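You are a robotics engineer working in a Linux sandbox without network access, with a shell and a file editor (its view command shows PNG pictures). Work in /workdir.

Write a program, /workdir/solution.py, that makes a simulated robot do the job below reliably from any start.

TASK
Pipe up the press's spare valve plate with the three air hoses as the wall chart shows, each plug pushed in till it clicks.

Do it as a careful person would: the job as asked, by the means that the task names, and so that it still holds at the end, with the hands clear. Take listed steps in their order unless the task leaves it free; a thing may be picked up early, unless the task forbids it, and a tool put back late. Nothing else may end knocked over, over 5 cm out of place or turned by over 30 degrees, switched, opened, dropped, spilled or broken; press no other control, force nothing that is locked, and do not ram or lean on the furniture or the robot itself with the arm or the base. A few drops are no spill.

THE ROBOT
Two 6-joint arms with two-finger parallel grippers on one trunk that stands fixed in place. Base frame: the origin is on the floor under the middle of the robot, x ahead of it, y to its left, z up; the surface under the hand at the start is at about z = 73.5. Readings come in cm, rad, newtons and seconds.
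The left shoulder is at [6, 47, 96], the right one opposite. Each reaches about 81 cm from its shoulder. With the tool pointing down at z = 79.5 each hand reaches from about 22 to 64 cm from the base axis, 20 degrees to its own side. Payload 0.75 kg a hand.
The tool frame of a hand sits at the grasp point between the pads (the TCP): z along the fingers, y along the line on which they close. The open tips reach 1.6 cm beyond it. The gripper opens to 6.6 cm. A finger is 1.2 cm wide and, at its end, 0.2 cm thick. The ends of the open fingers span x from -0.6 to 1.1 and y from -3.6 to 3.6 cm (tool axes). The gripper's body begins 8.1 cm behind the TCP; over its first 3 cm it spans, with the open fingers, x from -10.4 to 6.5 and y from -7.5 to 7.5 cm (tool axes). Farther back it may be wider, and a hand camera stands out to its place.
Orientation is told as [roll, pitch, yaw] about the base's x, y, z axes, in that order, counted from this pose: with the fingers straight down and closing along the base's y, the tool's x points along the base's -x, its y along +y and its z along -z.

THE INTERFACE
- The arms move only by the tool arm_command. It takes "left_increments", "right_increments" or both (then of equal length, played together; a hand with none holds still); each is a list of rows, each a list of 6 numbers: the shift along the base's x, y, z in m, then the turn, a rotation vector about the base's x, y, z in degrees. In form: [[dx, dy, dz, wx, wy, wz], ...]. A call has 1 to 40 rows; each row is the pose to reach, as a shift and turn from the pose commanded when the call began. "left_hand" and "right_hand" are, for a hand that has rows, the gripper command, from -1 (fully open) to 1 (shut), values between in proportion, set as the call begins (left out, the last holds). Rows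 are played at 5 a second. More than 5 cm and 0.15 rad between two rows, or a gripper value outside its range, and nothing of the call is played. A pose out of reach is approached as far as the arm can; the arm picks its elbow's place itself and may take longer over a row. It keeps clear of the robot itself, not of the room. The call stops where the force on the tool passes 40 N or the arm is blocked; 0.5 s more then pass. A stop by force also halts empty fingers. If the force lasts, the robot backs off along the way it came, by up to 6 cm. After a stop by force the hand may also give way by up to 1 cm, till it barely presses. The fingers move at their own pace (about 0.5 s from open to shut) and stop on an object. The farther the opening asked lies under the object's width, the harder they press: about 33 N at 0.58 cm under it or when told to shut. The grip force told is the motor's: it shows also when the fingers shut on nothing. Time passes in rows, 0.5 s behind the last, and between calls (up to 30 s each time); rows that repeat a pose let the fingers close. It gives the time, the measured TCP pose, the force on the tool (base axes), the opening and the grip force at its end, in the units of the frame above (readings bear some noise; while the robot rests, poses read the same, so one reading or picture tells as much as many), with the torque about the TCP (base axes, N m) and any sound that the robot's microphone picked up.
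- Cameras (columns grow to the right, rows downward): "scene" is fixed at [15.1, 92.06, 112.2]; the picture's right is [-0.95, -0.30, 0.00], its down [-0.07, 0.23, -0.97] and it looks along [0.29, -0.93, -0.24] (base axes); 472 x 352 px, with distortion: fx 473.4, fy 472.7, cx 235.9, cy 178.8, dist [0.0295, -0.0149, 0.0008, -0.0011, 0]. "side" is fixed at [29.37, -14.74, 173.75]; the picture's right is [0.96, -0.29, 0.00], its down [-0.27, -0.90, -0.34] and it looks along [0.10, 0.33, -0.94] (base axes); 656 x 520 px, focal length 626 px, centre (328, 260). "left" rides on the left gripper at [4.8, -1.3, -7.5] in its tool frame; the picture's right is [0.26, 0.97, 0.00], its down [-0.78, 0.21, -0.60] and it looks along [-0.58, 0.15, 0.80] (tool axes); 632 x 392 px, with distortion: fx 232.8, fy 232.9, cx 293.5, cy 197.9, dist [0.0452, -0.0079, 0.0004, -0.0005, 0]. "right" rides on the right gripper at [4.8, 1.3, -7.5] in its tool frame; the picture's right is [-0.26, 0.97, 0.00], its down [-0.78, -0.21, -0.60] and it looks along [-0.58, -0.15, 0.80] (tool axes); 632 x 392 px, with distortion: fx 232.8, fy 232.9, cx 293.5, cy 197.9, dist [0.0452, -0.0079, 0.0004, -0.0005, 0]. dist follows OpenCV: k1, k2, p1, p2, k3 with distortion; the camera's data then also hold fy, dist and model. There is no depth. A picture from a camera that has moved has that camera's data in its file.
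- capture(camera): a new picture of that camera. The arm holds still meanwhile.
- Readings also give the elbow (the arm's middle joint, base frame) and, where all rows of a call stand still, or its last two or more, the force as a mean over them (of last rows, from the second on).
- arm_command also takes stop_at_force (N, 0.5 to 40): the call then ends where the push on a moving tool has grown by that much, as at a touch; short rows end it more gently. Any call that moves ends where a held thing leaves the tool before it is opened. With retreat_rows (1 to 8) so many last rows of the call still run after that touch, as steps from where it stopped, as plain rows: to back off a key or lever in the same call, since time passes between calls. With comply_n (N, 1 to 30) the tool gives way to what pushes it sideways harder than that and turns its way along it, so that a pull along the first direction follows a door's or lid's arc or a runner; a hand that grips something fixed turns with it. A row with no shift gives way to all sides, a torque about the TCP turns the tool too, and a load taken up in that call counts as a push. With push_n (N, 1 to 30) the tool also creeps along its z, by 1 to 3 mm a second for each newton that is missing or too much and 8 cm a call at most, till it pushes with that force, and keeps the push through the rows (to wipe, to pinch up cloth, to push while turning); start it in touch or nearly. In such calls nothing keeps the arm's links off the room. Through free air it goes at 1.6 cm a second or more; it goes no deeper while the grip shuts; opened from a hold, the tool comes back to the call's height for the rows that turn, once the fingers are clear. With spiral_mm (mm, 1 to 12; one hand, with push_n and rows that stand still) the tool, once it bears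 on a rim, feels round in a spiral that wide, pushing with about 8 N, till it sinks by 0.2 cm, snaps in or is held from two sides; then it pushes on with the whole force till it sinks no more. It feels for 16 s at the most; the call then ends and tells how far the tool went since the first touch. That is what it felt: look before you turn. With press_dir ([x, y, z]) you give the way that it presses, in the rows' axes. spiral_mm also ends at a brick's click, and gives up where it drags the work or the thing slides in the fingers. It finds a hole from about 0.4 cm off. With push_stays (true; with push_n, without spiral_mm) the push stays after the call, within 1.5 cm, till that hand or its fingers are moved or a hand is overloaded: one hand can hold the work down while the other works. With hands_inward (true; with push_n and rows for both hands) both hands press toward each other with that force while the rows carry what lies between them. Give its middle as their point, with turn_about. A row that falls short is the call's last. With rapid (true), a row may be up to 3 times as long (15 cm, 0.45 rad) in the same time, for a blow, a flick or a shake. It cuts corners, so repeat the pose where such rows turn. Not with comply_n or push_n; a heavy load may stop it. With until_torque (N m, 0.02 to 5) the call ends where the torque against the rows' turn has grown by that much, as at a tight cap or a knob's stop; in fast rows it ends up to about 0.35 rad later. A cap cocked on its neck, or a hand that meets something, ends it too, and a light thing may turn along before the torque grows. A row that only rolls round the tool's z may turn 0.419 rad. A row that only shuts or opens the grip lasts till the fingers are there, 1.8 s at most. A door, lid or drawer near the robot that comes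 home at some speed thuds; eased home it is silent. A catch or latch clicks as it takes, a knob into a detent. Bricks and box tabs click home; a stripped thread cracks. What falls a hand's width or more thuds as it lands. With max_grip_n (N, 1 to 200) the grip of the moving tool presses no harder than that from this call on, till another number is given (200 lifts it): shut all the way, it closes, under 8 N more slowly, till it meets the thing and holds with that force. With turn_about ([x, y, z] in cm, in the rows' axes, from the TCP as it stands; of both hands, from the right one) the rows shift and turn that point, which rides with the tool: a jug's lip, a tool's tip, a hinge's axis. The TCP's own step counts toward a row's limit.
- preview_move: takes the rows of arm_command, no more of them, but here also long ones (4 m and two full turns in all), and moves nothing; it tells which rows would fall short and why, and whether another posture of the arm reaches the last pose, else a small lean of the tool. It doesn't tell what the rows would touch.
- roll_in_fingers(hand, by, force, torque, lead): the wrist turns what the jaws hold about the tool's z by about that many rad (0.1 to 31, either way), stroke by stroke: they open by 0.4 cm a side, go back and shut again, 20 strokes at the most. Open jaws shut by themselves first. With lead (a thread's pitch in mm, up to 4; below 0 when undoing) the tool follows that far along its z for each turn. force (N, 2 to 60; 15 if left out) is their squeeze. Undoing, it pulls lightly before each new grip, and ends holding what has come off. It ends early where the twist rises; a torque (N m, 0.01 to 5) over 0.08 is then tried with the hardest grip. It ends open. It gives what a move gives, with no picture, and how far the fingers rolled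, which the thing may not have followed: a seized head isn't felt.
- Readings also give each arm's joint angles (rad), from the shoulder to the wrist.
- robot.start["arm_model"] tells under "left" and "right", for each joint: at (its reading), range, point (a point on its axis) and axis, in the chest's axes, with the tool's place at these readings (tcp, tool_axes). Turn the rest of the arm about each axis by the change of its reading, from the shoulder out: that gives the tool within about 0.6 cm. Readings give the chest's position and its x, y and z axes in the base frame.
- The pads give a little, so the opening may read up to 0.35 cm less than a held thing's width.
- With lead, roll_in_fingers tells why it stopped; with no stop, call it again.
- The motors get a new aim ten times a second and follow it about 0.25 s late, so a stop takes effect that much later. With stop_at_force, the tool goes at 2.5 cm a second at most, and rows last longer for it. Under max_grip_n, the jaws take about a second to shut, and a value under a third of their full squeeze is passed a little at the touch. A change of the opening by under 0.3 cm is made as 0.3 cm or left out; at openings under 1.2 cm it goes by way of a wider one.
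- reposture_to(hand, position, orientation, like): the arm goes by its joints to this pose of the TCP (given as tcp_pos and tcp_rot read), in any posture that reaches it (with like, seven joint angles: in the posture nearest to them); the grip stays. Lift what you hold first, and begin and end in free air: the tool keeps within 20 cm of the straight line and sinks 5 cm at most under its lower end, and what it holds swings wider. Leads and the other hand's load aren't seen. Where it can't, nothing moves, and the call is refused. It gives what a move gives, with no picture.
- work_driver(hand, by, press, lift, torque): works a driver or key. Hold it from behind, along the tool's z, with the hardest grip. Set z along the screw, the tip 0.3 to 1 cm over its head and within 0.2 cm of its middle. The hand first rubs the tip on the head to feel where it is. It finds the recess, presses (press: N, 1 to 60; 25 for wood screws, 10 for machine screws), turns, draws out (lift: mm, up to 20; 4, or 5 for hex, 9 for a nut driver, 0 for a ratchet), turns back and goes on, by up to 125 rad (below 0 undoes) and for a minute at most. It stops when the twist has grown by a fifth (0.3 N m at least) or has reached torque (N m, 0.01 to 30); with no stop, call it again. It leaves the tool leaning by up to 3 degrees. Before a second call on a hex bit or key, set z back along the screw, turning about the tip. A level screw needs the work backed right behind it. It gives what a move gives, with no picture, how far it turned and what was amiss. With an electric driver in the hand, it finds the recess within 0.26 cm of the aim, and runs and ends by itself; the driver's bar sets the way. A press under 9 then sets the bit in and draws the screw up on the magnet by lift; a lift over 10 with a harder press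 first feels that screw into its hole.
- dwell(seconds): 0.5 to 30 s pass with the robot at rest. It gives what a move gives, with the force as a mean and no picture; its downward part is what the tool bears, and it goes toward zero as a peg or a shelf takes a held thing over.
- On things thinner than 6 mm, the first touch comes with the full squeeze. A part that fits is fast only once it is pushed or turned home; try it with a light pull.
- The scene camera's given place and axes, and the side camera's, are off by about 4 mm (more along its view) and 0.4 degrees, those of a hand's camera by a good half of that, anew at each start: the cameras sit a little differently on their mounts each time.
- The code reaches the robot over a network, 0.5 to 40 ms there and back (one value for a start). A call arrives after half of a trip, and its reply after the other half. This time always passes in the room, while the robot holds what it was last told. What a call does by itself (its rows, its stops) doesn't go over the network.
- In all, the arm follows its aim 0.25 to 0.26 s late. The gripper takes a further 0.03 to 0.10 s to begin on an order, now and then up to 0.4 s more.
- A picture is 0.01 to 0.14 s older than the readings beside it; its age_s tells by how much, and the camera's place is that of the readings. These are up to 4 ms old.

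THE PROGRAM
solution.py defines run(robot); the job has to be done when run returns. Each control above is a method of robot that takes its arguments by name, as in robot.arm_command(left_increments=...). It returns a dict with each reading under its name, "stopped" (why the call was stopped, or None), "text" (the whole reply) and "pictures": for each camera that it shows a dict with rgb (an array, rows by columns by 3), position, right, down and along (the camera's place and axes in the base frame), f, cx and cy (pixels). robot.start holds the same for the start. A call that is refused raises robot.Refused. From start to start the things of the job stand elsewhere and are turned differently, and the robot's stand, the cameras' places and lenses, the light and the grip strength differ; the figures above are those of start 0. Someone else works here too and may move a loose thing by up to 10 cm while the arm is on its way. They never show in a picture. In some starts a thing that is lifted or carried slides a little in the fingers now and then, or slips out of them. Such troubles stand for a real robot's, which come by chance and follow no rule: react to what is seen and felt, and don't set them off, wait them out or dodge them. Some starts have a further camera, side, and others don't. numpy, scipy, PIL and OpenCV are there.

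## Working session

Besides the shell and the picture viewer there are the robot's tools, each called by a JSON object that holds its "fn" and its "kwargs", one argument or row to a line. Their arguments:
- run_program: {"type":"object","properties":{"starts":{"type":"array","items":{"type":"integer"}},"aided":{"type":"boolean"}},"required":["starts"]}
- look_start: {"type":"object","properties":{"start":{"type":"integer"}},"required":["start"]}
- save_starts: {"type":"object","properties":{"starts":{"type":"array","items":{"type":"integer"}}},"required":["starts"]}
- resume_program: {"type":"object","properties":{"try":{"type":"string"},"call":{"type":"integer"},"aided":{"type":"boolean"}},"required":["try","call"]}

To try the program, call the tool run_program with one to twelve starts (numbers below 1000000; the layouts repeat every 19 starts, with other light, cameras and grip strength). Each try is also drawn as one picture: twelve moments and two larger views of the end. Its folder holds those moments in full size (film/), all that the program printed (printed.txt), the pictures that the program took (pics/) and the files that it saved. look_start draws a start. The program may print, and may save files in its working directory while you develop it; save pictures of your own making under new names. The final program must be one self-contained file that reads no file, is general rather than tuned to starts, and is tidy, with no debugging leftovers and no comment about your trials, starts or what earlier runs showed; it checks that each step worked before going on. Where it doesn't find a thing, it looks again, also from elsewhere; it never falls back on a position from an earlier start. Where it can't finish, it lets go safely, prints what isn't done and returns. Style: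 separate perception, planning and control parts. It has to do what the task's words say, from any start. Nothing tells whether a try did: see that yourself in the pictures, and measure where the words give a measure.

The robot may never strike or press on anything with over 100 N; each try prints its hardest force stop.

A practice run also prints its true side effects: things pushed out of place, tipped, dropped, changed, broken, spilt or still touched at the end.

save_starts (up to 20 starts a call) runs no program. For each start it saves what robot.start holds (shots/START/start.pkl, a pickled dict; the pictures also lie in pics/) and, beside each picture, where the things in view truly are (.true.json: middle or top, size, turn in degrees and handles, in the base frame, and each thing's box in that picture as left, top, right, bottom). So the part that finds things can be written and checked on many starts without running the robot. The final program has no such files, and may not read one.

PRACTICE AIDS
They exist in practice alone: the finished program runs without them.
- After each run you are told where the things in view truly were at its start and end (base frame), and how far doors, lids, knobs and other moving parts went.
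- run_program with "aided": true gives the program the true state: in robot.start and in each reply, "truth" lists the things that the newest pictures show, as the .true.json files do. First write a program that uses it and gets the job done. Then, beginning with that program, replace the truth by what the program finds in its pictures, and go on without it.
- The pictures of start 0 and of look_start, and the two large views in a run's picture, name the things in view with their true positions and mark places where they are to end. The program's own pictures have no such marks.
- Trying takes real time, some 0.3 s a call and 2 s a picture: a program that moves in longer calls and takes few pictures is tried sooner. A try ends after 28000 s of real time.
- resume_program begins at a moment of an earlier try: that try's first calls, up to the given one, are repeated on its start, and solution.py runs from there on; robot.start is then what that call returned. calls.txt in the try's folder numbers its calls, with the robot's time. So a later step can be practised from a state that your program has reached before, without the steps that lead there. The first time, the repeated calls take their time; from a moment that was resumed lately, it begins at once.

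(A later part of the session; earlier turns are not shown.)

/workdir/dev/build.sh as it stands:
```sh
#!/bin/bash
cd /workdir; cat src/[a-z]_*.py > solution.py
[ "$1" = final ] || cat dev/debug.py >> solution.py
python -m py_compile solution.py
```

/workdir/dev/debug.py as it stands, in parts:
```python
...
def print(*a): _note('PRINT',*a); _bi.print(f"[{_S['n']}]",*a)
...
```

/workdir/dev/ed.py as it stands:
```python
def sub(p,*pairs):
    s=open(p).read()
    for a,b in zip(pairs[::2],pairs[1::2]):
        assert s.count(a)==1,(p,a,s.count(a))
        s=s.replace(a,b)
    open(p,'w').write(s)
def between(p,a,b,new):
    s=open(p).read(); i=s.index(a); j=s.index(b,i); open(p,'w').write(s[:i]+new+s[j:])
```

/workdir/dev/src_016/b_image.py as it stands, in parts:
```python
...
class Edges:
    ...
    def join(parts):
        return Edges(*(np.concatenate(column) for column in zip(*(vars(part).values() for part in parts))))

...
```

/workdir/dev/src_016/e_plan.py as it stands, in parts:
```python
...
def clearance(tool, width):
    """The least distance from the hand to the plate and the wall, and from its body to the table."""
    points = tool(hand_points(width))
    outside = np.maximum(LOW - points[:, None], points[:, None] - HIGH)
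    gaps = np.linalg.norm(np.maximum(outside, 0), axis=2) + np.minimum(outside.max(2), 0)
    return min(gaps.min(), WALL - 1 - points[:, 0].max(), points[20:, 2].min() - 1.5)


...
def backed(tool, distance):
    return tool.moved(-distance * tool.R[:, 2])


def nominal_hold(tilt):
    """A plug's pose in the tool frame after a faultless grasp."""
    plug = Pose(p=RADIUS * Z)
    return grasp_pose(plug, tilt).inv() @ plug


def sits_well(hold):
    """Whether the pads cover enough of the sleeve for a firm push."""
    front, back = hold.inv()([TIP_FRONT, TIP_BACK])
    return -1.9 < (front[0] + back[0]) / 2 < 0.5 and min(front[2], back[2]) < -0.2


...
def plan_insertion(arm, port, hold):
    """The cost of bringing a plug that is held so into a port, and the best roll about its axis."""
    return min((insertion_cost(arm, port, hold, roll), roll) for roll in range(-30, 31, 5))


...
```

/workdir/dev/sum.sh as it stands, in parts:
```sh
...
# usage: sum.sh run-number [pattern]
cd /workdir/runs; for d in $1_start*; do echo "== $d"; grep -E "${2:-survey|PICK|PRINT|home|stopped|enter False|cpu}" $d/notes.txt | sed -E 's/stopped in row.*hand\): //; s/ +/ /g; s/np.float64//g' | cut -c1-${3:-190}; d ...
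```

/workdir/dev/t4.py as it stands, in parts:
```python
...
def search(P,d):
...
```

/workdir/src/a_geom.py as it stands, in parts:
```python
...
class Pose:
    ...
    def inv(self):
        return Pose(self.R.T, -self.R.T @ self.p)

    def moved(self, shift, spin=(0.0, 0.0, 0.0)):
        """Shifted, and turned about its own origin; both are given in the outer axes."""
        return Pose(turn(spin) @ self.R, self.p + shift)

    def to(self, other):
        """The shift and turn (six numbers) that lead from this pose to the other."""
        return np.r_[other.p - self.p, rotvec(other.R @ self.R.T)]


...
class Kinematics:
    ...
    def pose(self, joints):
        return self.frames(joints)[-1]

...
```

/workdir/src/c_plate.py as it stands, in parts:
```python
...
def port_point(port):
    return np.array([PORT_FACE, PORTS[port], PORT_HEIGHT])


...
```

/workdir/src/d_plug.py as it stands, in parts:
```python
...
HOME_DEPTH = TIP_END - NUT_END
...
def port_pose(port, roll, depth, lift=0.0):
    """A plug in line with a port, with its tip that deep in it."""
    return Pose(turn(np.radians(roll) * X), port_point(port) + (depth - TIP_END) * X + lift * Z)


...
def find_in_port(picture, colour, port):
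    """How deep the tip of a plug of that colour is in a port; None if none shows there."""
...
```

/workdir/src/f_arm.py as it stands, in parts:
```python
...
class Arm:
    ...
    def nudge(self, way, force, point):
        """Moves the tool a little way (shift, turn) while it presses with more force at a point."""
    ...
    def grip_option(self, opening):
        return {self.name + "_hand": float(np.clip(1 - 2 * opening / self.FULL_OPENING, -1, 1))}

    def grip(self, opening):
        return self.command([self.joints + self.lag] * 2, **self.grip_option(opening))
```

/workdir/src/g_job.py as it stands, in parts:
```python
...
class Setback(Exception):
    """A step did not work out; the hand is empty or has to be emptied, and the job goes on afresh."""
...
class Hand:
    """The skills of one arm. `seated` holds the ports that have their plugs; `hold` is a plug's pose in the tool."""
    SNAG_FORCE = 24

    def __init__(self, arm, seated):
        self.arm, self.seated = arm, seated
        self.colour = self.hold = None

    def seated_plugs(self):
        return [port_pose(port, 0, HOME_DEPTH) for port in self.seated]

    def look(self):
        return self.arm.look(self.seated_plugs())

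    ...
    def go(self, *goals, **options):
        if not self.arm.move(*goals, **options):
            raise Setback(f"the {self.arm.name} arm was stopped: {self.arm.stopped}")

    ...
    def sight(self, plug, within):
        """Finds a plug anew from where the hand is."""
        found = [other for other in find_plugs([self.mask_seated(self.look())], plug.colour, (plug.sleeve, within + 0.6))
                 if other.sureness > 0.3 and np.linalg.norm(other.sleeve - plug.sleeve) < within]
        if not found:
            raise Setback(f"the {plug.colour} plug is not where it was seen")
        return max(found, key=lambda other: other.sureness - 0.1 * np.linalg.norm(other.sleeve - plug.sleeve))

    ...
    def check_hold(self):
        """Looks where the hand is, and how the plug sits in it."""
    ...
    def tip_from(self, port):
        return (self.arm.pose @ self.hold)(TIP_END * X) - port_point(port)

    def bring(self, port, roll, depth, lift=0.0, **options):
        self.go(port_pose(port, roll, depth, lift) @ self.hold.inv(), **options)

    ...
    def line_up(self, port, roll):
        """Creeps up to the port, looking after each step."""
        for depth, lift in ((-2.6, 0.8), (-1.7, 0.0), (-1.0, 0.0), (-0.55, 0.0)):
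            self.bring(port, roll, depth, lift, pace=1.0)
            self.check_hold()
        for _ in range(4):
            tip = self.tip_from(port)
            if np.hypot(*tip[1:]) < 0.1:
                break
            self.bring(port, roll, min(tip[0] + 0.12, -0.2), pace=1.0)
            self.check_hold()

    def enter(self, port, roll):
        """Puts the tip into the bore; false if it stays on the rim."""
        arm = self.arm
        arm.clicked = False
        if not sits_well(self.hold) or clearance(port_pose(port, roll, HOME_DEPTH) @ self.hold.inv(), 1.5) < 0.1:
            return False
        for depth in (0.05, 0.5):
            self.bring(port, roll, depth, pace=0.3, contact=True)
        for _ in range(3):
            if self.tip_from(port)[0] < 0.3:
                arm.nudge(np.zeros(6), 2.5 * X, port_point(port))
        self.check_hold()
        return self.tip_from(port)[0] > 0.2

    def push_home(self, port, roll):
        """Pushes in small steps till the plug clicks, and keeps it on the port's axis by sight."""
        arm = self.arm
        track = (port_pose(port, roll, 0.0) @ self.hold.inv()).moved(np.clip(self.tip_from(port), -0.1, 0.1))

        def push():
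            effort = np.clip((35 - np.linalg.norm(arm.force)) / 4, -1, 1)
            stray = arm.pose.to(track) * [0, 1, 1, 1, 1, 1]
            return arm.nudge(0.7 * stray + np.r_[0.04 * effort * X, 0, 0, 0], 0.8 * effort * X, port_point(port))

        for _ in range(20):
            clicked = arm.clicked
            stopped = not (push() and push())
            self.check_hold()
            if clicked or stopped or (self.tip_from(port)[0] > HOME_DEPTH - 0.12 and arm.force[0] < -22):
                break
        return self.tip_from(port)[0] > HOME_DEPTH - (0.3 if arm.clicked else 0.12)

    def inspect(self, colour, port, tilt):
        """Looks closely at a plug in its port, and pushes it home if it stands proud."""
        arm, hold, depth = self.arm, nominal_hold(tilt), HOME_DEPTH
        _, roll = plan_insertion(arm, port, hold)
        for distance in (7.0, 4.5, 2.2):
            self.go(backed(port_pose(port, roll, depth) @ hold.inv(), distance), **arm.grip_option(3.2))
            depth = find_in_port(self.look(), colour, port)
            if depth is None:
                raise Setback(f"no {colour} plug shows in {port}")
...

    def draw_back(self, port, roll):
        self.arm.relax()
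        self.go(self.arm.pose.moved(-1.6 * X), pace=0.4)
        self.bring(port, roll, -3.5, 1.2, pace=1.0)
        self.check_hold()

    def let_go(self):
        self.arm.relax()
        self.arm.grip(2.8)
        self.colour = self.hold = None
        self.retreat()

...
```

```bash
cd /workdir; cat > /tmp/e.py <<'E'
from ed import *
between('src/g_job.py','    def enter(','    def draw_back','''    def enter(self, port, roll):
        """Puts the tip into the bore; false if it stays on the rim."""
        arm, home = self.arm, port_pose(port, roll, HOME_DEPTH) @ self.hold.inv()
        arm.clicked = False
        if not (arm.located and sits_well(self.hold) and clearance(home, 1.5) > 0.1):
            return False
        for depth in (0.05, 0.55):
            self.bring(port, roll, depth, pace=0.3, contact=True)
        for _ in range(3):
            if self.tip_from(port)[0] < 0.35:
                arm.nudge(np.zeros(6), 2.5 * X, port_point(port))
        self.check_hold()
        return self.tip_from(port)[0] > 0.22

    def push(self, port, track):
        """Presses a little harder into the port, up to the limit, and steers the tool back on its track."""
        arm = self.arm
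        effort = np.clip((self.PUSH_FORCE - np.linalg.norm(arm.force)) / 4, -1, 1)
        stray = arm.pose.to(track) * [0, 1, 1, 1, 1, 1]
        return arm.nudge(0.7 * stray + np.r_[0.04 * effort * X, 0, 0, 0], 0.8 * effort * X, port_point(port))

    def push_home(self, port, roll):
        """Pushes in small steps till the plug clicks, and keeps it in line with the port by sight."""
        arm = self.arm
        for step in range(20):
            clicked = arm.clicked
            track = (port_pose(port, roll, 0.0) @ self.hold.inv()).moved(np.clip(self.tip_from(port), -0.1, 0.1))
            stopped = not (self.push(port, track) and self.push(port, track))
            self.check_hold()
            depth, pressure = self.tip_from(port)[0], -arm.force[0]
            on_rim, bottomed = step > 2 and depth < 0.35, depth > HOME_DEPTH - 0.08 and pressure > self.PUSH_FORCE - 5
            if clicked or stopped or on_rim or bottomed:
                break
        return depth > HOME_DEPTH - (0.3 if arm.clicked else 0.15)

    def inspect(self, colour, port, tilt):
        """Looks closely at a plug in its port, and pushes it home if it stands proud."""
        arm, hold, depth = self.arm, nominal_hold(tilt), HOME_DEPTH
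        _, roll = plan_insertion(arm, port, hold)
        for distance in (7.0, 4.5, 2.2):
            self.go(backed(port_pose(port, roll, depth) @ hold.inv(), distance), **arm.grip_option(3.2))
            depth = find_in_port(self.look(), colour, port)
            if depth is None or not arm.located:
                raise Setback(f"the {colour} plug does not show clearly in {port}")
            if depth > HOME_DEPTH - 0.09:
                return self.go(backed(arm.pose, 7.0 - distance))
        self.go(port_pose(port, roll, depth) @ hold.inv(), pace=1.0, contact=True)
        self.colour, self.hold, arm.clicked = colour, hold, False
        try:
            arm.grip(0.0)
            self.check_hold()
            if not self.push_home(port, roll):
                raise Setback(f"the {colour} plug does not go home in {port}")
        finally:
            self.let_go()
        if not arm.clicked:
            raise Setback(f"the {colour} plug was pushed again in {port} and needs another look")

''')
sub('src/g_job.py','    SNAG_FORCE = 24\n','    SNAG_FORCE, PUSH_FORCE = 24, 34\n','min(tip[0] + 0.12, -0.2)','min(tip[0] + 0.12, -0.25)')
E
PYTHONPATH=dev python /tmp/e.py; dev/build.sh; cd dev; cat > w10.py <<'E'
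import glob,re,sys,numpy as np
for d in sorted(glob.glob(f'/workdir/runs/{sys.argv[1]}_*')):
    on=False
    for line in open(d+'/notes.txt'):
        if 'enter True' in line: on=True; xs=[]
        m=re.search(r'true \[(.*?)\]',line)
        if on and m and 'press' not in line: xs.append(float(m.group(1).split()[0])+2.63)
        if 'home' in line and on: on=False; print(d[-2:],' '.join('%.1f'%x for x in xs[:6]),end=' | ')
E
python w10.py 016
```

```text
35 0.2 0.4 0.4 0.8 0.8 0.8 | 35 0.2 0.4 0.4 0.4 0.5 0.8 | 35 0.2 0.2 0.4 0.4 0.4 0.4 | 35 0.2 0.4 0.5 0.4 0.4 0.8 | 35 0.2 0.4 0.5 0.8 0.8 0.9 | 35 -1.2 -0.6 -0.6 -0.2 0.0 0.2 | 36 0.2 0.4 0.4 0.4 0.8 0.8 | 36 0.4 0.4 0.4 0.8 0.8 0.8 | 36 0.2 0.4 0.5 0.8 0.8 0.9 | 36 0.4 0.5 0.5 0.5 0.8 0.8 | 36 0.2 0.4 0.4 0.8 0.8 0.8 | 36 0.2 0.4 0.4 0.4 0.8 0.8 | 37 0.2 0.4 0.4 0.4 0.5 0.8 | 37 0.2 0.4 0.4 0.5 0.6 0.8 | 37 0.2 0.4 0.4 0.4 0.4 0.4 | 37 0.2 0.4 0.4 0.5 0.8 0.8 | 37 0.2 0.4 0.4 0.5 0.8 0.9 | 37 0.2 0.4 0.4 0.5 0.8 0.8 | 38 0.2 0.4 0.4 0.4 0.4 0.5 | 38 0.2 0.2 0.4 0.4 0.8 0.8 | 38 0.2 0.4 0.4 0.6 0.8 0.8 | 38 0.2 0.4 0.5 0.5 0.6 0.6 | 38 0.2 0.2 0.2 0.4 0.4 0.8 | 38 0.2 0.4 0.4 0.4 0.5 0.8 | 39 0.4 0.4 0.4 0.5 0.8 0.8 | 39 0.4 0.4 0.4 0.5 0.8 0.8 | 39 0.0 0.0 0.0 0.0 0.0 0.0 | 39 0.1 0.4 0.4 0.4 0.6 0.8 | 39 0.2 0.4 0.5 0.8 0.8 0.8 | 39 0.2 0.4 0.4 0.5 0.8 0.8 | 39 0.4 0.4 0.5 0.8 0.8 0.8 | 40 0.2 0.4 0.4 0.4 0.6 0.8 | 40 0.2 0.2 0.4 0.5 0.8 0.8 | 40 0.2 0.4 0.4 0.4 0.5 0.8 | 40 0.2 0.4 0.4 0.4 0.8 0.8 | 40 0.2 0.4 0.4 0.4 0.8 0.8 | 40 0.2 0.4 0.4 0.4 0.5 0.6 | 41 0.2 0.4 0.4 0.6 0.8 0.8 | 41 0.2 0.4 0.4 0.4 0.5 0.8 | 41 0.2 0.4 0.5 0.8 0.8 0.8 | 41 0.4 0.4 0.4 0.5 0.8 0.8 | 41 0.2 0.4 0.4 0.4 0.8 0.8 | 41 0.2 0.4 0.8 0.8 0.8 0.8 | 42 0.4 0.4 0.5 0.8 0.8 0.8 | 42 0.2 0.4 0.4 0.4 0.6 0.8 | 42 0.2 0.4 0.5 0.8 0.8 0.8 | 42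 0.4 0.4 0.5 0.8 0.8 0.8 | 42 0.2 0.4 0.8 0.8 0.8 0.8 | 42 0.2 0.4 0.4 0.8 0.8 0.8 | 43 0.2 0.2 0.4 0.4 0.5 0.6 | 43 0.2 0.4 0.4 0.8 0.8 0.8 | 43 0.2 0.4 0.4 0.4 0.5 0.8 | 43 0.2 0.4 0.4 0.5 0.8 0.8 | 43 0.2 0.4 0.6 0.8 0.8 0.8 | 43 0.2 0.4 0.4 0.5 0.8 0.8 | 44 0.1 0.2 0.4 0.4 0.4 0.4 | 44 0.1 0.2 0.4 0.4 0.5 0.6 | 44 0.1 0.2 0.4 0.4 0.4 0.4 | 44 0.2 0.4 0.4 0.5 0.5 0.6 | 44 0.4 0.4 0.4 0.5 0.6 0.8 | 44 0.2 0.4 0.4 0.4 0.5 0.8 | 44 0.1 0.4 0.4 0.4 0.4 0.4 | 44 0.4 0.8 0.8 0.8 0.8 0.8 | 45 0.2 0.4 0.4 0.4 0.4 0.8 | 45 0.2 0.4 0.5 0.8 0.8 0.8 | 45 0.2 0.2 0.4 0.8 0.8 0.8 | 45 0.2 0.4 0.4 0.8 0.8 0.8 | 45 0.2 0.4 0.5 0.5 0.8 0.8 | 45 0.0 0.0 0.0 0.0 0.0 0.0 | 45 0.2 0.4 0.4 0.8 0.8 0.8 | 46 0.2 0.4 0.4 0.5 0.8 0.8 | 46 0.4 0.4 0.5 0.5 0.6 0.8 | 46 0.2 0.4 0.4 0.5 0.8 0.8 | 46 0.2 0.2 0.4 0.4 0.5 0.5 | 46 0.2 0.2 0.4 0.4 0.4 0.5 | 46 0.2 0.4 0.4 0.4 0.4 0.5 | 
```

```bash
cd /workdir; cat > /tmp/e.py <<'E'
from ed import *
sub('src/g_job.py','''            if self.tip_from(port)[0] < 0.35:
''','''            if self.tip_from(port)[0] < 0.2:
''','''        return self.tip_from(port)[0] > 0.22
''','''        depth, *aside = self.tip_from(port)
        return depth > 0.3 or np.hypot(*aside) < 0.22
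''','for depth in (0.05, 0.55):','for depth in (0.0, 0.5):',
'''        arm = self.arm
        for step in range(20):
''','''        arm, begun = self.arm, self.tip_from(port)[0]
        for step in range(20):
''','''            on_rim, bottomed = step > 2 and depth < 0.35, depth > HOME_DEPTH - 0.08 and pressure > self.PUSH_FORCE - 5
''','''            on_rim = step > 2 and depth < min(0.3, begun + 0.1)
            bottomed = depth > HOME_DEPTH - 0.08 and pressure > self.PUSH_FORCE - 5
''')
E
PYTHONPATH=dev python /tmp/e.py; dev/build.sh
```

```text
(no output)
```

{"fn": "run_program", "kwargs": {
  "starts": [35,44,39,45,47,48,49,50,51,52,53,54],
  "aided": true
}}

```text
start 35: the program ran to its end; ended at 640 s after 539 calls; force stops 0; side effects: none; picture: runs/017_start35/film.png
truly, at the start (base frame, cm): red air hose middle [38.0, 13.5, 73.9]; red hose plug middle [47.9, 19.0, 74.2], turned -91.0 degrees; red hose plug middle [47.8, 8.0, 74.2], turned -91.0 degrees; blue air hose middle [29.0, 28.7, 73.9]; blue hose plug middle [39.1, 33.8, 74.2], turned -92.0 degrees; blue hose plug middle [38.7, 22.8, 74.2], turned -92.0 degrees; yellow air hose middle [33.2, -5.1, 73.9]; yellow hose plug middle [44.3, -7.1, 74.2], turned -130.0 degrees; yellow hose plug middle [37.2, -15.6, 74.2], turned -130.0 degrees; cork filler middle [23.5, 49.8, 75.1], turned 0.0 degrees
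truly, at the end (base frame, cm): red air hose middle [44.8, 26.0, 77.0]; red hose plug middle [54.6, 31.0, 78.0], turned -90.0 degrees; red hose plug middle [54.6, 21.0, 78.0], turned -90.0 degrees; blue air hose middle [45.1, 8.4, 76.6]; blue hose plug middle [54.6, 16.0, 78.0], turned -90.0 degrees; blue hose plug middle [54.6, 1.0, 78.0], turned -91.0 degrees; yellow air hose middle [45.6, 1.1, 77.2]; yellow hose plug middle [54.6, 11.0, 78.0], turned -89.0 degrees; yellow hose plug middle [54.6, -9.0, 78.0], turned -90.0 degrees; cork filler middle [23.5, 49.8, 75.1], turned 0.0 degrees; white flannel cloth middle [40.6, -55.0, 75.7], its own corners [[40.2, -55.7, 73.6], [48.8, -64.8, 73.6], [40.6, -61.0, 79.6], [38.1, -41.5, 73.6]], 30% lying open; chestnut lift middle [30.1, 58.5, 75.2], turned 0.0 degrees; ribbed heel tip middle [22.5, 58.5, 75.3], turned -90.0 degrees; soling parts board middle [18.5, 60.0, 74.2], turned -90.0 degrees
[447] the yellow plug did not click into ROD
[539] All six plugs are home.

start 44: the program ran to its end; ended at 610 s after 479 calls; force stops 0; side effects: none; picture: runs/017_start44/film.png
truly, at the start (base frame, cm): red air hose middle [33.1, 18.2, 73.9]; red hose plug middle [41.2, 26.1, 74.2], turned -75.0 degrees; red hose plug middle [44.1, 15.5, 74.2], turned -75.0 degrees; blue air hose middle [24.8, 28.8, 74.0]; blue hose plug middle [35.9, 31.5, 74.2], turned -105.0 degrees; blue hose plug middle [32.6, 20.2, 74.3], turned -110.0 degrees; yellow air hose middle [32.0, -18.8, 73.9]; yellow hose plug middle [38.8, -9.8, 74.2], turned -67.0 degrees; yellow hose plug middle [43.2, -19.9, 74.2], turned -67.0 degrees
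truly, at the end (base frame, cm): red air hose middle [39.8, 26.1, 76.9]; red hose plug middle [49.6, 31.0, 78.0], turned -90.0 degrees; red hose plug middle [49.6, 21.0, 78.0], turned -90.0 degrees; blue air hose middle [40.0, 8.3, 76.9]; blue hose plug middle [49.6, 16.0, 78.0], turned -90.0 degrees; blue hose plug middle [49.6, 1.0, 78.0], turned -90.0 degrees; yellow air hose middle [40.6, 1.1, 76.9]; yellow hose plug middle [49.6, 11.0, 78.0], turned -89.0 degrees; yellow hose plug middle [49.5, -9.0, 78.0], turned -91.0 degrees; white flannel cloth middle [35.6, -55.0, 75.7], its own corners [[35.2, -55.7, 73.6], [43.8, -64.8, 73.6], [35.6, -61.0, 79.6], [33.1, -41.5, 73.6]], 30% lying open; soling parts board middle [13.5, 60.0, 74.2], turned -90.0 degrees
[479] All six plugs are home.

start 39: the program ran to its end; ended at 583 s after 502 calls; force stops 0; side effects: none; picture: runs/017_start39/film.png
truly, at the start (base frame, cm): red air hose middle [39.8, 20.5, 73.9]; red hose plug middle [49.0, 27.0, 74.2], turned -84.0 degrees; red hose plug middle [50.1, 16.1, 74.2], turned -84.0 degrees; blue air hose middle [28.3, 27.1, 73.9]; blue hose plug middle [38.2, 32.8, 74.2], turned -90.0 degrees; blue hose plug middle [38.0, 20.7, 74.3], turned -94.0 degrees; yellow air hose middle [37.6, 2.5, 73.9]; yellow hose plug middle [48.7, 4.2, 74.2], turned -110.0 degrees; yellow hose plug middle [44.9, -6.1, 74.2], turned -110.0 degrees
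truly, at the end (base frame, cm): red air hose middle [44.8, 26.1, 76.9]; red hose plug middle [54.6, 31.0, 78.0], turned -90.0 degrees; red hose plug middle [54.6, 21.0, 78.0], turned -90.0 degrees; blue air hose middle [45.0, 8.5, 76.9]; blue hose plug middle [54.6, 16.0, 78.0], turned -90.0 degrees; blue hose plug middle [54.6, 1.0, 78.0], turned -91.0 degrees; yellow air hose middle [45.7, 1.0, 76.8]; yellow hose plug middle [54.6, 11.0, 78.0], turned -90.0 degrees; yellow hose plug middle [54.6, -9.0, 78.0], turned -91.0 degrees; cork filler middle [23.5, 49.8, 75.1], turned 0.0 degrees; white flannel cloth middle [40.6, -55.0, 75.7], its own corners [[40.2, -55.7, 73.6], [48.8, -64.8, 73.6], [40.6, -61.0, 79.6], [38.1, -41.5, 73.6]], 30% lying open; chestnut lift middle [30.1, 58.5, 75.2], turned 0.0 degrees; ribbed heel tip middle [22.5, 58.5, 75.3], turned -90.0 degrees; soling parts board middle [18.5, 60.0, 74.2], turned -90.0 degrees
[502] All six plugs are home.

start 45: the program ran to its end; ended at 526 s after 424 calls; force stops 0; side effects: none; picture: runs/017_start45/film.png
truly, at the start (base frame, cm): red air hose middle [23.6, 4.1, 74.1]; red hose plug middle [29.5, 13.2, 74.3], turned -62.0 degrees; red hose plug middle [34.3, 5.4, 74.2], turned -54.0 degrees; blue air hose middle [26.2, 12.0, 73.9]; blue hose plug middle [33.0, 20.8, 74.2], turned -67.0 degrees; blue hose plug middle [37.5, 10.8, 74.2], turned -67.0 degrees; yellow air hose middle [27.2, -10.2, 73.9]; yellow hose plug middle [34.4, -1.6, 74.2], turned -69.0 degrees; yellow hose plug middle [38.3, -11.8, 74.2], turned -69.0 degrees
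truly, at the end (base frame, cm): red air hose middle [34.8, 26.0, 76.9]; red hose plug middle [44.6, 31.0, 78.0], turned -90.0 degrees; red hose plug middle [44.6, 21.0, 78.0], turned -90.0 degrees; blue air hose middle [35.1, 8.4, 76.7]; blue hose plug middle [44.6, 16.0, 78.0], turned -90.0 degrees; blue hose plug middle [44.6, 1.0, 78.0], turned -90.0 degrees; yellow air hose middle [35.6, 1.0, 77.2]; yellow hose plug middle [44.6, 11.0, 78.0], turned -89.0 degrees; yellow hose plug middle [44.6, -9.0, 78.0], turned -90.0 degrees; white flannel cloth middle [30.6, -55.0, 75.7], its own corners [[30.2, -55.7, 73.6], [38.8, -64.8, 73.6], [30.6, -61.0, 79.6], [28.1, -41.5, 73.6]], 30% lying open; chestnut lift middle [20.1, 58.5, 75.2], turned 0.0 degrees; soling parts board middle [8.5, 60.0, 74.2], turned -90.0 degrees
[424] All six plugs are home.

start 47: the program ran to its end; ended at 566 s after 492 calls; force stops 0; side effects: none; picture: runs/017_start47/film.png
truly, at the start (base frame, cm): red air hose middle [36.9, 14.6, 73.9]; red hose plug middle [47.3, 19.0, 74.2], turned -96.0 degrees; red hose plug middle [46.1, 8.1, 74.2], turned -96.0 degrees; blue air hose middle [26.5, 27.7, 73.9]; blue hose plug middle [35.1, 35.0, 74.2], turned -79.0 degrees; blue hose plug middle [37.2, 24.2, 74.2], turned -79.0 degrees; yellow air hose middle [37.3, -2.2, 73.9]; yellow hose plug middle [48.5, -0.6, 74.2], turned -112.0 degrees; yellow hose plug middle [44.5, -10.9, 74.2], turned -111.0 degrees; cork filler middle [23.5, 54.8, 75.1], turned 0.0 degrees; chestnut lift middle [30.1, 63.5, 75.2], turned 0.0 degrees
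truly, at the end (base frame, cm): red air hose middle [44.8, 31.0, 76.9]; red hose plug middle [54.6, 36.0, 78.0], turned -90.0 degrees; red hose plug middle [54.6, 26.0, 78.0], turned -90.0 degrees; blue air hose middle [45.1, 13.3, 76.6]; blue hose plug middle [54.6, 21.0, 78.0], turned -90.0 degrees; blue hose plug middle [54.6, 6.0, 78.0], turned -91.0 degrees; yellow air hose middle [45.6, 5.9, 77.3]; yellow hose plug middle [54.6, 16.0, 78.0], turned -89.0 degrees; yellow hose plug middle [54.6, -4.0, 78.0], turned -90.0 degrees; white flannel cloth middle [40.6, -50.0, 75.7], its own corners [[40.2, -50.7, 73.6], [48.8, -59.8, 73.6], [40.6, -56.0, 79.6], [38.1, -36.5, 73.6]], 30% lying open; cork filler middle [23.5, 54.8, 75.1], turned 0.0 degrees; chestnut lift middle [30.1, 63.5, 75.2], turned 0.0 degrees; ribbed heel tip middle [22.5, 63.5, 75.3], turned -90.0 degrees
[492] All six plugs are home.

start 48: the program ran to its end; ended at 597 s after 494 calls; force stops 0; side effects: none; picture: runs/017_start48/film.png
truly, at the start (base frame, cm): red air hose middle [35.2, 11.4, 73.9]; red hose plug middle [43.2, 19.4, 74.2], turned -74.0 degrees; red hose plug middle [46.2, 8.8, 74.2], turned -74.0 degrees; blue air hose middle [30.5, 33.0, 73.9]; blue hose plug middle [40.3, 38.6, 74.2], turned -90.0 degrees; blue hose plug middle [40.3, 27.6, 74.2], turned -90.0 degrees; yellow air hose middle [32.3, -6.7, 73.9]; yellow hose plug middle [42.6, -2.1, 74.2], turned -95.0 degrees; yellow hose plug middle [41.6, -13.1, 74.2], turned -95.0 degrees; cork filler middle [23.5, 54.8, 75.1], turned 0.0 degrees
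truly, at the end (base frame, cm): red air hose middle [44.8, 31.1, 76.9]; red hose plug middle [54.6, 36.0, 78.0], turned -90.0 degrees; red hose plug middle [54.6, 26.0, 78.0], turned -90.0 degrees; blue air hose middle [45.1, 13.3, 76.6]; blue hose plug middle [54.6, 21.0, 78.0], turned -90.0 degrees; blue hose plug middle [54.6, 6.0, 78.0], turned -90.0 degrees; yellow air hose middle [45.6, 6.0, 77.3]; yellow hose plug middle [54.6, 16.0, 78.0], turned -89.0 degrees; yellow hose plug middle [54.6, -4.0, 78.0], turned -91.0 degrees; white flannel cloth middle [40.6, -50.0, 75.7], its own corners [[40.2, -50.7, 73.6], [48.8, -59.8, 73.6], [40.6, -56.0, 79.6], [38.1, -36.5, 73.6]], 30% lying open; cork filler middle [23.5, 54.8, 75.1], turned 0.0 degrees; ribbed heel tip middle [22.5, 63.5, 75.3], turned -90.0 degrees
[494] All six plugs are home.

start 49: the program ran to its end; ended at 1076 s after 843 calls; force stops 0; side effects: none; picture: runs/017_start49/film.png
truly, at the start (base frame, cm): red air hose middle [34.3, 8.4, 73.9]; red hose plug middle [43.7, 16.5, 74.2], turned -77.0 degrees; red hose plug middle [44.2, 1.0, 74.2], turned -100.0 degrees; blue air hose middle [24.5, 19.6, 73.9]; blue hose plug middle [30.0, 29.5, 74.2], turned -58.0 degrees; blue hose plug middle [35.8, 20.2, 74.2], turned -58.0 degrees; yellow air hose middle [34.4, 7.6, 74.1]; yellow hose plug middle [45.0, 3.4, 74.2], turned -140.0 degrees; yellow hose plug middle [36.3, -3.3, 74.2], turned -140.0 degrees
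truly, at the end (base frame, cm): red air hose middle [42.0, 21.4, 76.8]; red hose plug middle [49.6, 30.9, 78.0], turned -88.0 degrees; red hose plug middle [49.6, 20.9, 78.0], turned -86.0 degrees; blue air hose middle [31.3, 15.3, 77.0]; blue hose plug middle [15.5, 14.6, 68.8], turned 2.0 degrees; blue hose plug middle [49.6, 16.0, 78.0], turned -85.0 degrees; yellow air hose middle [42.5, 4.2, 77.5]; yellow hose plug middle [49.6, 11.1, 78.0], turned -92.0 degrees; yellow hose plug middle [49.6, -8.9, 78.0], turned -93.0 degrees; cork filler middle [18.5, 49.8, 75.1], turned 0.0 degrees; white flannel cloth middle [35.6, -55.0, 75.7], its own corners [[35.2, -55.7, 73.6], [43.8, -64.8, 73.6], [35.6, -61.0, 79.6], [33.1, -41.5, 73.6]], 30% lying open; chestnut lift middle [25.1, 58.5, 75.2], turned 0.0 degrees; ribbed heel tip middle [17.5, 58.5, 75.3], turned -90.0 degrees; soling parts board middle [13.5, 60.0, 74.2], turned -90.0 degrees
[184] the red plug sits badly in the fingers
[206] the fingers do not hold the red plug alone
[514] the fingers do not hold the blue plug alone
[532] the fingers do not hold the blue plug alone
[637] no loose plug shows that can be reached
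[649] no loose plug shows that can be reached
[661] no loose plug shows that can be reached
[673] no loose plug shows that can be reached
[685] no loose plug shows that can be reached
[697] no loose plug shows that can be reached
[709] no loose plug shows that can be reached
[721] no loose plug shows that can be reached
[733] no loose plug shows that can be reached
[745] no loose plug shows that can be reached
[757] no loose plug shows that can be reached
[769] no loose plug shows that can be reached
[781] no loose plug shows that can be reached
[793] no loose plug shows that can be reached
[805] no loose plug shows that can be reached
[817] no loose plug shows that can be reached
[829] no loose plug shows that can be reached
[841] no loose plug shows that can be reached
[843] Not done: no plug is in CAP.

start 50: the program ran to its end; ended at 552 s after 446 calls; force stops 0; side effects: none; picture: runs/017_start50/film.png
truly, at the start (base frame, cm): red air hose middle [30.7, 20.4, 73.9]; red hose plug middle [41.9, 21.4, 74.2], turned -114.0 degrees; red hose plug middle [37.5, 11.4, 74.2], turned -114.0 degrees; blue air hose middle [28.5, 38.2, 73.9]; blue hose plug middle [39.7, 37.0, 74.2], turned -125.0 degrees; blue hose plug middle [33.4, 28.0, 74.2], turned -125.0 degrees; yellow air hose middle [27.7, -2.2, 73.9]; yellow hose plug middle [35.4, 5.9, 74.2], turned -73.0 degrees; yellow hose plug middle [38.7, -4.6, 74.2], turned -73.0 degrees; cork filler middle [18.5, 54.8, 75.1], turned 0.0 degrees
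truly, at the end (base frame, cm): red air hose middle [39.8, 31.0, 76.9]; red hose plug middle [49.6, 36.0, 78.0], turned -90.0 degrees; red hose plug middle [49.6, 26.0, 78.0], turned -90.0 degrees; blue air hose middle [40.0, 13.4, 77.0]; blue hose plug middle [49.6, 21.0, 78.0], turned -90.0 degrees; blue hose plug middle [49.6, 6.0, 78.0], turned -90.0 degrees; yellow air hose middle [40.7, 6.0, 76.9]; yellow hose plug middle [49.6, 16.0, 78.0], turned -89.0 degrees; yellow hose plug middle [49.6, -4.0, 78.0], turned -91.0 degrees; white flannel cloth middle [35.6, -50.0, 75.7], its own corners [[35.2, -50.7, 73.6], [43.8, -59.7, 73.6], [35.6, -56.0, 79.6], [33.1, -36.5, 73.6]], 30% lying open; cork filler middle [18.5, 54.8, 75.1], turned 0.0 degrees; chestnut lift middle [25.1, 63.5, 75.2], turned 0.0 degrees; ribbed heel tip middle [17.5, 63.5, 75.3], turned -90.0 degrees
[446] All six plugs are home.

start 51: the program ran to its end; ended at 737 s after 570 calls; force stops 0; side effects: none; picture: runs/017_start51/film.png
truly, at the start (base frame, cm): red air hose middle [30.2, 19.1, 73.9]; red hose plug middle [40.9, 22.8, 74.2], turned -100.0 degrees; red hose plug middle [38.9, 11.9, 74.2], turned -100.0 degrees; blue air hose middle [25.6, 36.4, 73.9]; blue hose plug middle [36.8, 38.0, 74.2], turned -111.0 degrees; blue hose plug middle [32.8, 27.7, 74.2], turned -111.0 degrees; yellow air hose middle [24.0, 1.8, 73.9]; yellow hose plug middle [35.0, 4.3, 74.2], turned -106.0 degrees; yellow hose plug middle [31.9, -6.2, 74.2], turned -106.0 degrees
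truly, at the end (base frame, cm): red air hose middle [39.8, 31.1, 76.9]; red hose plug middle [49.6, 36.0, 78.0], turned -90.0 degrees; red hose plug middle [49.6, 26.0, 78.0], turned -90.0 degrees; blue air hose middle [40.0, 13.4, 76.9]; blue hose plug middle [49.6, 21.0, 78.0], turned -90.0 degrees; blue hose plug middle [49.6, 6.0, 78.0], turned -90.0 degrees; yellow air hose middle [40.7, 6.1, 76.7]; yellow hose plug middle [49.6, 16.0, 78.0], turned -89.0 degrees; yellow hose plug middle [49.6, -4.0, 78.0], turned -91.0 degrees; white flannel cloth middle [35.6, -50.0, 75.7], its own corners [[35.2, -50.7, 73.6], [43.8, -59.8, 73.6], [35.6, -56.0, 79.6], [33.1, -36.5, 73.6]], 30% lying open; cork filler middle [18.5, 54.8, 75.1], turned 0.0 degrees; chestnut lift middle [25.1, 63.5, 75.2], turned 0.0 degrees; ribbed heel tip middle [17.5, 63.5, 75.3], turned -90.0 degrees
[57] the fingers do not hold the blue hose alone
[83] the fingers do not hold the blue hose alone
[570] All six plugs are home.

start 52: the program ran to its end; ended at 519 s after 431 calls; force stops 0; side effects: none; picture: runs/017_start52/film.png
truly, at the start (base frame, cm): red air hose middle [32.3, -4.1, 74.1]; red hose plug middle [42.7, -2.0, 74.2], turned -110.0 degrees; red hose plug middle [41.0, -11.0, 74.3], turned -100.0 degrees; blue air hose middle [33.6, 18.5, 73.9]; blue hose plug middle [43.7, 23.4, 74.2], turned -93.0 degrees; blue hose plug middle [43.1, 12.4, 74.2], turned -93.0 degrees; yellow air hose middle [34.6, -12.3, 73.9]; yellow hose plug middle [44.2, -6.4, 74.2], turned -88.0 degrees; yellow hose plug middle [44.6, -17.4, 74.2], turned -88.0 degrees
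truly, at the end (base frame, cm): red air hose middle [39.8, 21.1, 76.9]; red hose plug middle [49.6, 26.0, 78.0], turned -90.0 degrees; red hose plug middle [49.6, 16.0, 78.0], turned -90.0 degrees; blue air hose middle [40.0, 3.4, 77.0]; blue hose plug middle [49.6, 11.0, 78.0], turned -90.0 degrees; blue hose plug middle [49.6, -4.0, 78.0], turned -91.0 degrees; yellow air hose middle [40.6, -4.2, 76.9]; yellow hose plug middle [49.6, 6.0, 78.0], turned -89.0 degrees; yellow hose plug middle [49.6, -14.0, 78.0], turned -91.0 degrees; cork filler middle [18.5, 44.8, 75.1], turned 0.0 degrees; chestnut lift middle [25.1, 53.5, 75.2], turned 0.0 degrees; ribbed heel tip middle [17.5, 53.5, 75.3], turned -90.0 degrees; soling parts board middle [13.5, 55.0, 74.2], turned -90.0 degrees; white flannel cloth middle [35.6, -60.0, 75.7], its own corners [[35.2, -60.7, 73.6], [43.8, -69.8, 73.6], [35.6, -66.0, 79.6], [33.1, -46.5, 73.6]], 30% lying open; right-foot leather outsole middle [13.5, 64.0, 75.1], turned 0.0 degrees
[431] All six plugs are home.

start 53: the program ran to its end; ended at 617 s after 509 calls; force stops 0; side effects: none; picture: runs/017_start53/film.png
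truly, at the start (base frame, cm): red air hose middle [27.0, 6.4, 73.9]; red hose plug middle [32.7, 16.2, 74.2], turned -60.0 degrees; red hose plug middle [38.3, 6.7, 74.2], turned -59.0 degrees; blue air hose middle [25.9, 29.7, 73.9]; blue hose plug middle [36.6, 33.2, 74.2], turned -101.0 degrees; blue hose plug middle [34.6, 22.4, 74.2], turned -101.0 degrees; yellow air hose middle [26.3, -11.9, 73.9]; yellow hose plug middle [31.5, -2.0, 74.2], turned -57.0 degrees; yellow hose plug middle [37.5, -11.2, 74.2], turned -57.0 degrees
truly, at the end (base frame, cm): red air hose middle [39.7, 26.1, 76.9]; red hose plug middle [49.5, 31.0, 78.0], turned -90.0 degrees; red hose plug middle [49.6, 21.0, 78.0], turned -90.0 degrees; blue air hose middle [40.1, 8.5, 76.8]; blue hose plug middle [49.6, 16.0, 78.0], turned -90.0 degrees; blue hose plug middle [49.6, 1.0, 78.0], turned -90.0 degrees; yellow air hose middle [40.6, 1.1, 77.1]; yellow hose plug middle [49.6, 11.0, 78.0], turned -90.0 degrees; yellow hose plug middle [49.6, -9.0, 78.0], turned -90.0 degrees; cork filler middle [18.5, 49.8, 75.1], turned 0.0 degrees; white flannel cloth middle [35.6, -55.0, 75.7], its own corners [[35.2, -55.7, 73.6], [43.8, -64.8, 73.6], [35.6, -61.0, 79.6], [33.1, -41.5, 73.6]], 30% lying open; chestnut lift middle [25.1, 58.5, 75.2], turned 0.0 degrees; soling parts board middle [13.5, 60.0, 74.2], turned -90.0 degrees
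[509] All six plugs are home.

start 54: the program ran to its end; ended at 560 s after 472 calls; force stops 0; side effects: none; picture: runs/017_start54/film.png
truly, at the start (base frame, cm): red air hose middle [38.0, 13.5, 73.9]; red hose plug middle [47.9, 19.0, 74.2], turned -91.0 degrees; red hose plug middle [47.8, 8.0, 74.2], turned -91.0 degrees; blue air hose middle [29.0, 28.7, 73.9]; blue hose plug middle [39.1, 33.8, 74.2], turned -92.0 degrees; blue hose plug middle [38.7, 22.8, 74.2], turned -92.0 degrees; yellow air hose middle [33.2, -5.1, 73.9]; yellow hose plug middle [44.3, -7.1, 74.2], turned -130.0 degrees; yellow hose plug middle [37.2, -15.6, 74.2], turned -130.0 degrees
truly, at the end (base frame, cm): red air hose middle [44.8, 26.1, 76.9]; red hose plug middle [54.6, 31.0, 78.0], turned -90.0 degrees; red hose plug middle [54.6, 21.0, 78.0], turned -90.0 degrees; blue air hose middle [45.1, 8.4, 76.6]; blue hose plug middle [54.6, 16.0, 78.0], turned -90.0 degrees; blue hose plug middle [54.6, 1.0, 78.0], turned -91.0 degrees; yellow air hose middle [45.6, 1.0, 77.2]; yellow hose plug middle [54.6, 11.0, 78.0], turned -89.0 degrees; yellow hose plug middle [54.6, -9.0, 78.0], turned -90.0 degrees; cork filler middle [23.5, 49.8, 75.1], turned 0.0 degrees; white flannel cloth middle [40.6, -55.0, 75.7], its own corners [[40.2, -55.7, 73.6], [48.8, -64.8, 73.6], [40.6, -61.0, 79.6], [38.1, -41.5, 73.6]], 30% lying open; chestnut lift middle [30.1, 58.5, 75.2], turned 0.0 degrees; soling parts board middle [18.5, 60.0, 74.2], turned -90.0 degrees
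[472] All six plugs are home.
```

```bash
cd /workdir; grep -E "survey|PICK|DRAG|PRINT|home|stopped|enter False|PUT|cpu|picked|grip 0" runs/017_start49/notes.txt | sed -E 's/stopped in row.*hand\): //; s/ +/ /g; s/np.float64//g' | cut -c1-230 | head -75; ls runs/017_start49/film
```

```text
[ 4] survey 2 r(-7.1 7.6 0.7|11 -2|0.67) r(-6.6 -8.0 0.7|-8 -2|0.66) b(-20.8 20.5 0.7|32 -5|0.82) b(-15.0 11.2 0.7|31 -4|0.76) y(-14.5 -12.4 0.7|-50 -1|0.90) y(-5.7 -5.7 0.7|-47 -3|0.56)
[ 5] PICK blue [-15.02 11.2 0.74] 31 left tilt 15 skew 0 cost 0.0 -> CAP (array([-19.5 , 10. , 0.75]), 30)
[ 14] grip 0.0 tcp [-15.59 10.88 1.75] F [-0.6 0.2 0.3] w 1.36
[ 16] picked plug [-15.09 11.42 2.64 33.35 0.85] F [ 0.7 -0.4 -6.6] w 1.36 true [-15.18 11.4 2.9 33. 0. ]
[ 16] PUT
[ 27] survey 2 r(-6.5 -8.0 0.7|-8 -2|0.66) r(-7.1 7.5 0.7|11 -2|0.62) b(-21.4 19.7 0.7|20 -4|0.86) b(-19.4 10.0 0.7|25 -2|0.81) y(-14.4 -12.3 0.7|-49 -3|0.84) y(-5.7 -5.6 0.7|-46 -3|0.68)
[ 28] PICK red [-7.09 7.51 0.74] 12 left tilt 15 skew 0 cost 0.3 -> OUT None
[ 37] grip 0.0 tcp [-7.79 7.34 1.78] F [-0.8 -0.7 -0.2] w 1.36
[ 39] picked plug [-7.18 7.54 2.5 13.19 -0.25] F [-0.5 0.1 -6.1] w 1.36 true [-7.18 7.5 2.6 13. 0. ]
[ 86] home True
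[ 93] survey 2 OUT r(-9.2 0.9 0.7|-49 -3|0.68) b(-21.4 19.8 0.7|20 -4|0.84) b(-19.4 9.9 0.7|22 -4|0.82) y(-15.0 -10.0 0.7|-66 -4|0.87) y(-5.4 -5.7 0.7|-67 -3|0.56)
[ 94] DRAG red [-9.24 0.95 0.74] left tilt 0 skew 0 cost 1.9 [-15.54 7.96 0.75] -50 -> [-19.37 11.17 0.75] -45
[103] grip 0.0 tcp [-15.36 7.89 1.46] F [-0.89 1.81 0.5 ] w 0.4
[112] survey 2 OUT r(-12.7 4.0 0.7|-51 -3|0.60) b(-22.4 18.4 0.7|8 -5|0.88) b(-21.7 9.3 0.7|14 -5|0.84) y(-15.1 -9.7 0.7|-62 -1|0.90) y(-5.7 -4.6 0.7|-63 -3|0.65)
[113] DRAG red [-12.67 4.02 0.74] left tilt 0 skew 0 cost 1.5 [-16.59 9.14 0.75] -49 -> [-20.42 12.36 0.75] -47
[122] grip 0.0 tcp [-16.66 9.02 1.67] F [-0.98 3.01 0.1 ] w 0.48
[131] survey 2 OUT r(-16.2 6.7 0.7|-61 -4|0.72) b(-23.5 19.8 0.7|15 -5|0.89) b(-21.7 9.4 0.7|14 -5|0.83) y(-15.7 -7.5 0.7|-54 -2|0.84) y(-6.9 -1.3 0.7|-54 -3|0.74)
[132] DRAG red [-16.22 6.7 0.73] left tilt 0 skew 0 cost 1.2 [-18.2 10.7 0.75] -61 -> [-20.7 15.03 0.75] -62
[142] grip 0.0 tcp [-17.9 10.23 2.06] F [ 1.09 -1.71 0.2 ] w 0.52
[151] survey 2 OUT r(-19.3 10.4 0.7|-71 -2|0.74) b(-25.6 21.3 0.7|26 -5|0.87) b(-22.9 12.5 0.7|37 -5|0.80) y(-17.0 -3.5 0.7|-52 -2|0.89) y(-8.3 3.6 0.8|-50 -2|0.77)
[152] DRAG red [-19.26 10.41 0.73] left tilt 0 skew 0 cost 1.5 [-20.51 14.71 0.75] -71 -> [-21.38 19.63 0.75] -77
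[162] grip 0.0 tcp [-20.14 14.29 1.87] F [-2.19 2.21 0.5 ] w 0.52
[171] survey 2 OUT r(-20.1 13.9 0.7|-77 4|0.71) b(-25.6 21.2 0.7|25 -5|0.91) b(-23.2 13.2 0.7|36 -5|0.63) y(-18.3 0.4 0.7|-54 -2|0.87) y(-9.9 7.1 0.7|-55 -1|0.73)
[172] PICK red [-20.13 13.88 0.75] -78 left tilt 20 skew 0 cost 1.6 -> P None
[182] grip 0.0 tcp [-19.88 14.33 2.35] F [-1.49 1.61 -0.4 ] w 1.24
[184] picked plug [-19.51 12.79 2.9 -73.64 3.16] F [-1. -0.2 -6.4] w 1.24 true [-19.68 12.9 3.1 -73. 0. ]
[184] PRINT the red plug sits badly in the fingers
[184] PUT
[195] survey 2 OUT r(-19.6 12.8 0.7|-71 -3|0.92) b(-25.6 20.9 0.7|19 -5|0.93) b(-23.0 12.8 0.7|27 -5|0.63) y(-18.4 0.5 0.7|-52 -2|0.85) y(-9.9 7.3 0.7|-53 -2|0.76)
[196] PICK red [-19.58 12.78 0.74] -72 left tilt 15 skew 0 cost 1.1 -> P None
[206] grip 0.0 tcp [-19.12 13.13 2.41] F [ 0.4 0.7 -0.3] w 0.0
[206] PRINT the fingers do not hold the red plug alone
[206] PUT
[213] survey 2 OUT r(-17.3 8.2 0.7|-65 -3|0.90) b(-25.6 21.2 0.7|14 -5|0.94) b(-23.2 11.8 0.7|18 -5|0.62) y(-18.4 0.6 0.7|-49 -2|0.86) y(-9.9 7.3 0.7|-50 -2|0.76)
[214] PICK red [-17.27 8.22 0.74] -65 left tilt 15 skew 0 cost 0.7 -> P None
[223] grip 0.0 tcp [-17.39 8.87 1.87] F [ 0.1 -0.1 0. ] w 1.28
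[225] picked plug [-17.11 8.28 2.92 -67.06 -0.37] F [ 1.2 -2.4 -5.5] w 1.28 true [-17.28 8.3 3.07 -67. -1. ]
[271] home True
[278] survey 2 OUT/P b(-25.6 21.2 0.7|14 -5|0.86) b(-23.2 11.8 0.7|18 -5|0.71) y(-18.6 0.8 0.7|-50 -3|0.90) y(-9.5 6.8 0.8|-55 -3|0.77)
[279] PICK yellow [-9.5 6.79 0.75] -55 left tilt 15 skew 0 cost 0.4 -> B None
[288] grip 0.0 tcp [-9.87 7.4 1.71] F [-5.08 3.73 0.1 ] w 1.36
[290] picked plug [ -9.65 7.07 2.54 -54.72 -5.93] F [-0.9 1. -5. ] w 1.36 true [ -9.68 7. 2.57 -55. -6. ]
[337] home True
[344] survey 2 B/OUT/P b(-23.2 11.8 0.7|18 -5|0.89) b(-25.6 21.2 0.7|14 -5|0.86) y(-21.1 -5.5 0.7|-85 0|0.94)
[345] PICK yellow [-21.1 -5.49 0.75] -85 left tilt 15 skew 0 cost 0.0 -> ROD (array([-15. , -8. , 0.75]), 0)
[354] grip 0.0 tcp [-21.33 -4.64 1.64] F [-0.2 -0.1 0.9] w 1.28
[356] picked plug [-21.4 -5.3 2.48 -85.39 -0.79] F [-1.2 1.8 -6.1] w 1.28 true [-21.38 -5.3 2.53 -86. -1. ]
[356] PUT
[367] survey 2 B/OUT/P b(-25.6 21.2 0.7|14 -5|0.92) b(-23.1 12.0 0.7|21 -3|0.87) y(-18.4 -4.7 0.7|-57 3|0.93)
[368] PICK yellow [-18.4 -4.72 0.75] -58 left tilt 15 skew 0 cost 0.4 -> ROD (array([-15. , -6. , 0.75]), 0)
[377] grip 0.0 tcp [-19.01 -4.02 1.67] F [-1.39 1.21 -0.7 ] w 1.28
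[379] picked plug [-18.54 -4.58 2.31 -54.75 0.15] F [ 0. 0. -4.9] w 1.28 true [-18.68 -4.6 2.47 -54. 0. ]
[379] PUT
[390] survey 2 B/OUT/P b(-25.6 21.2 0.7|14 -5|0.91) b(-23.1 12.0 0.7|21 -4|0.88) y(-16.0 -6.3 0.7|-44 -3|0.96)
[391] PICK yellow [-15.99 -6.32 0.74] -45 left tilt 15 skew 0 cost 0.0 -> ROD (array([-15. , -6. , 0.75]), 0)
[400] grip 0.0 tcp [-16.77 -5.87 1.76] F [-0.79 1.8 0.8 ] w 1.28
[402] picked plug [-16.31 -6.39 2.28 -47.45 -0.76] F [ 0.3 2. -6. ] w 1.28 true [-16.48 -6.5 2.38 -48. -1. ]
[402] PUT
[413] survey 2 B/OUT/P b(-25.7 21.2 0.7|14 -5|0.90) b(-23.1 12.0 0.7|22 -3|0.88) y(-15.7 -6.3 0.7|-42 -3|0.93)
[414] PICK yellow [-15.71 -6.32 0.74] -43 right tilt 15 skew 12 cost 4.0 -> ROD None
[423] grip 0.0 tcp [-16.43 -6.09 1.59] F [ 6.18 13.86 5.5 ] w 1.28
[425] picked plug [-16.04 -6.91 2.03 -33.16 0.29] F [ 1. 3.5 -4.8] w 1.28 true [-16.18 -7. 2.12 -33. 0. ]
[448] enter False plug [ -2.56 -17.77 4.74 -0.04 -0.13] F [-20. -3.9 2.2] w 1.28 true [ -2.58 -17.8 4.8 0. -1. ]
[496] home True
[503] survey 2 B/OUT/P/ROD b(-25.6 21.2 0.7|14 -5|0.89) b(-23.2 11.8 0.7|19 -5|0.89)
[504] PICK blue [-23.17 11.82 0.74] 19 left tilt 30 skew 0 cost 1.5 -> CAP None
[514] grip 0.0 tcp [-29.46 10.66 12.66] F [-0.11 -2.6 -5.2 ] w 0.0
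[514] PRINT the fingers do not hold the blue plug alone
[514] PUT
[521] survey 2 B/OUT/P/ROD b(-25.6 21.1 0.7|13 -5|0.94) b(-23.2 11.8 0.7|18 -5|0.88)
[522] PICK blue [-23.17 11.81 0.74] 19 left tilt 30 skew 0 cost 1.5 -> CAP None
[532] grip 0.0 tcp [-29.21 10.07 12.31] F [-0.3 0. -6.8] w 0.0
[532] PRINT the fingers do not hold the blue plug alone
[532] PUT
[539] survey 2 B/OUT/P/ROD b(-25.6 21.2 0.7|14 -5|0.93) b(-23.2 11.8 0.7|18 -5|0.88)
00_0s.png
01_39s.png
02_85s.png
03_124s.png
04_179s.png
05_251s.png
06_387s.png
07_531s.png
08_692s.png
09_812s.png
10_950s.png
11_1076s.png
```

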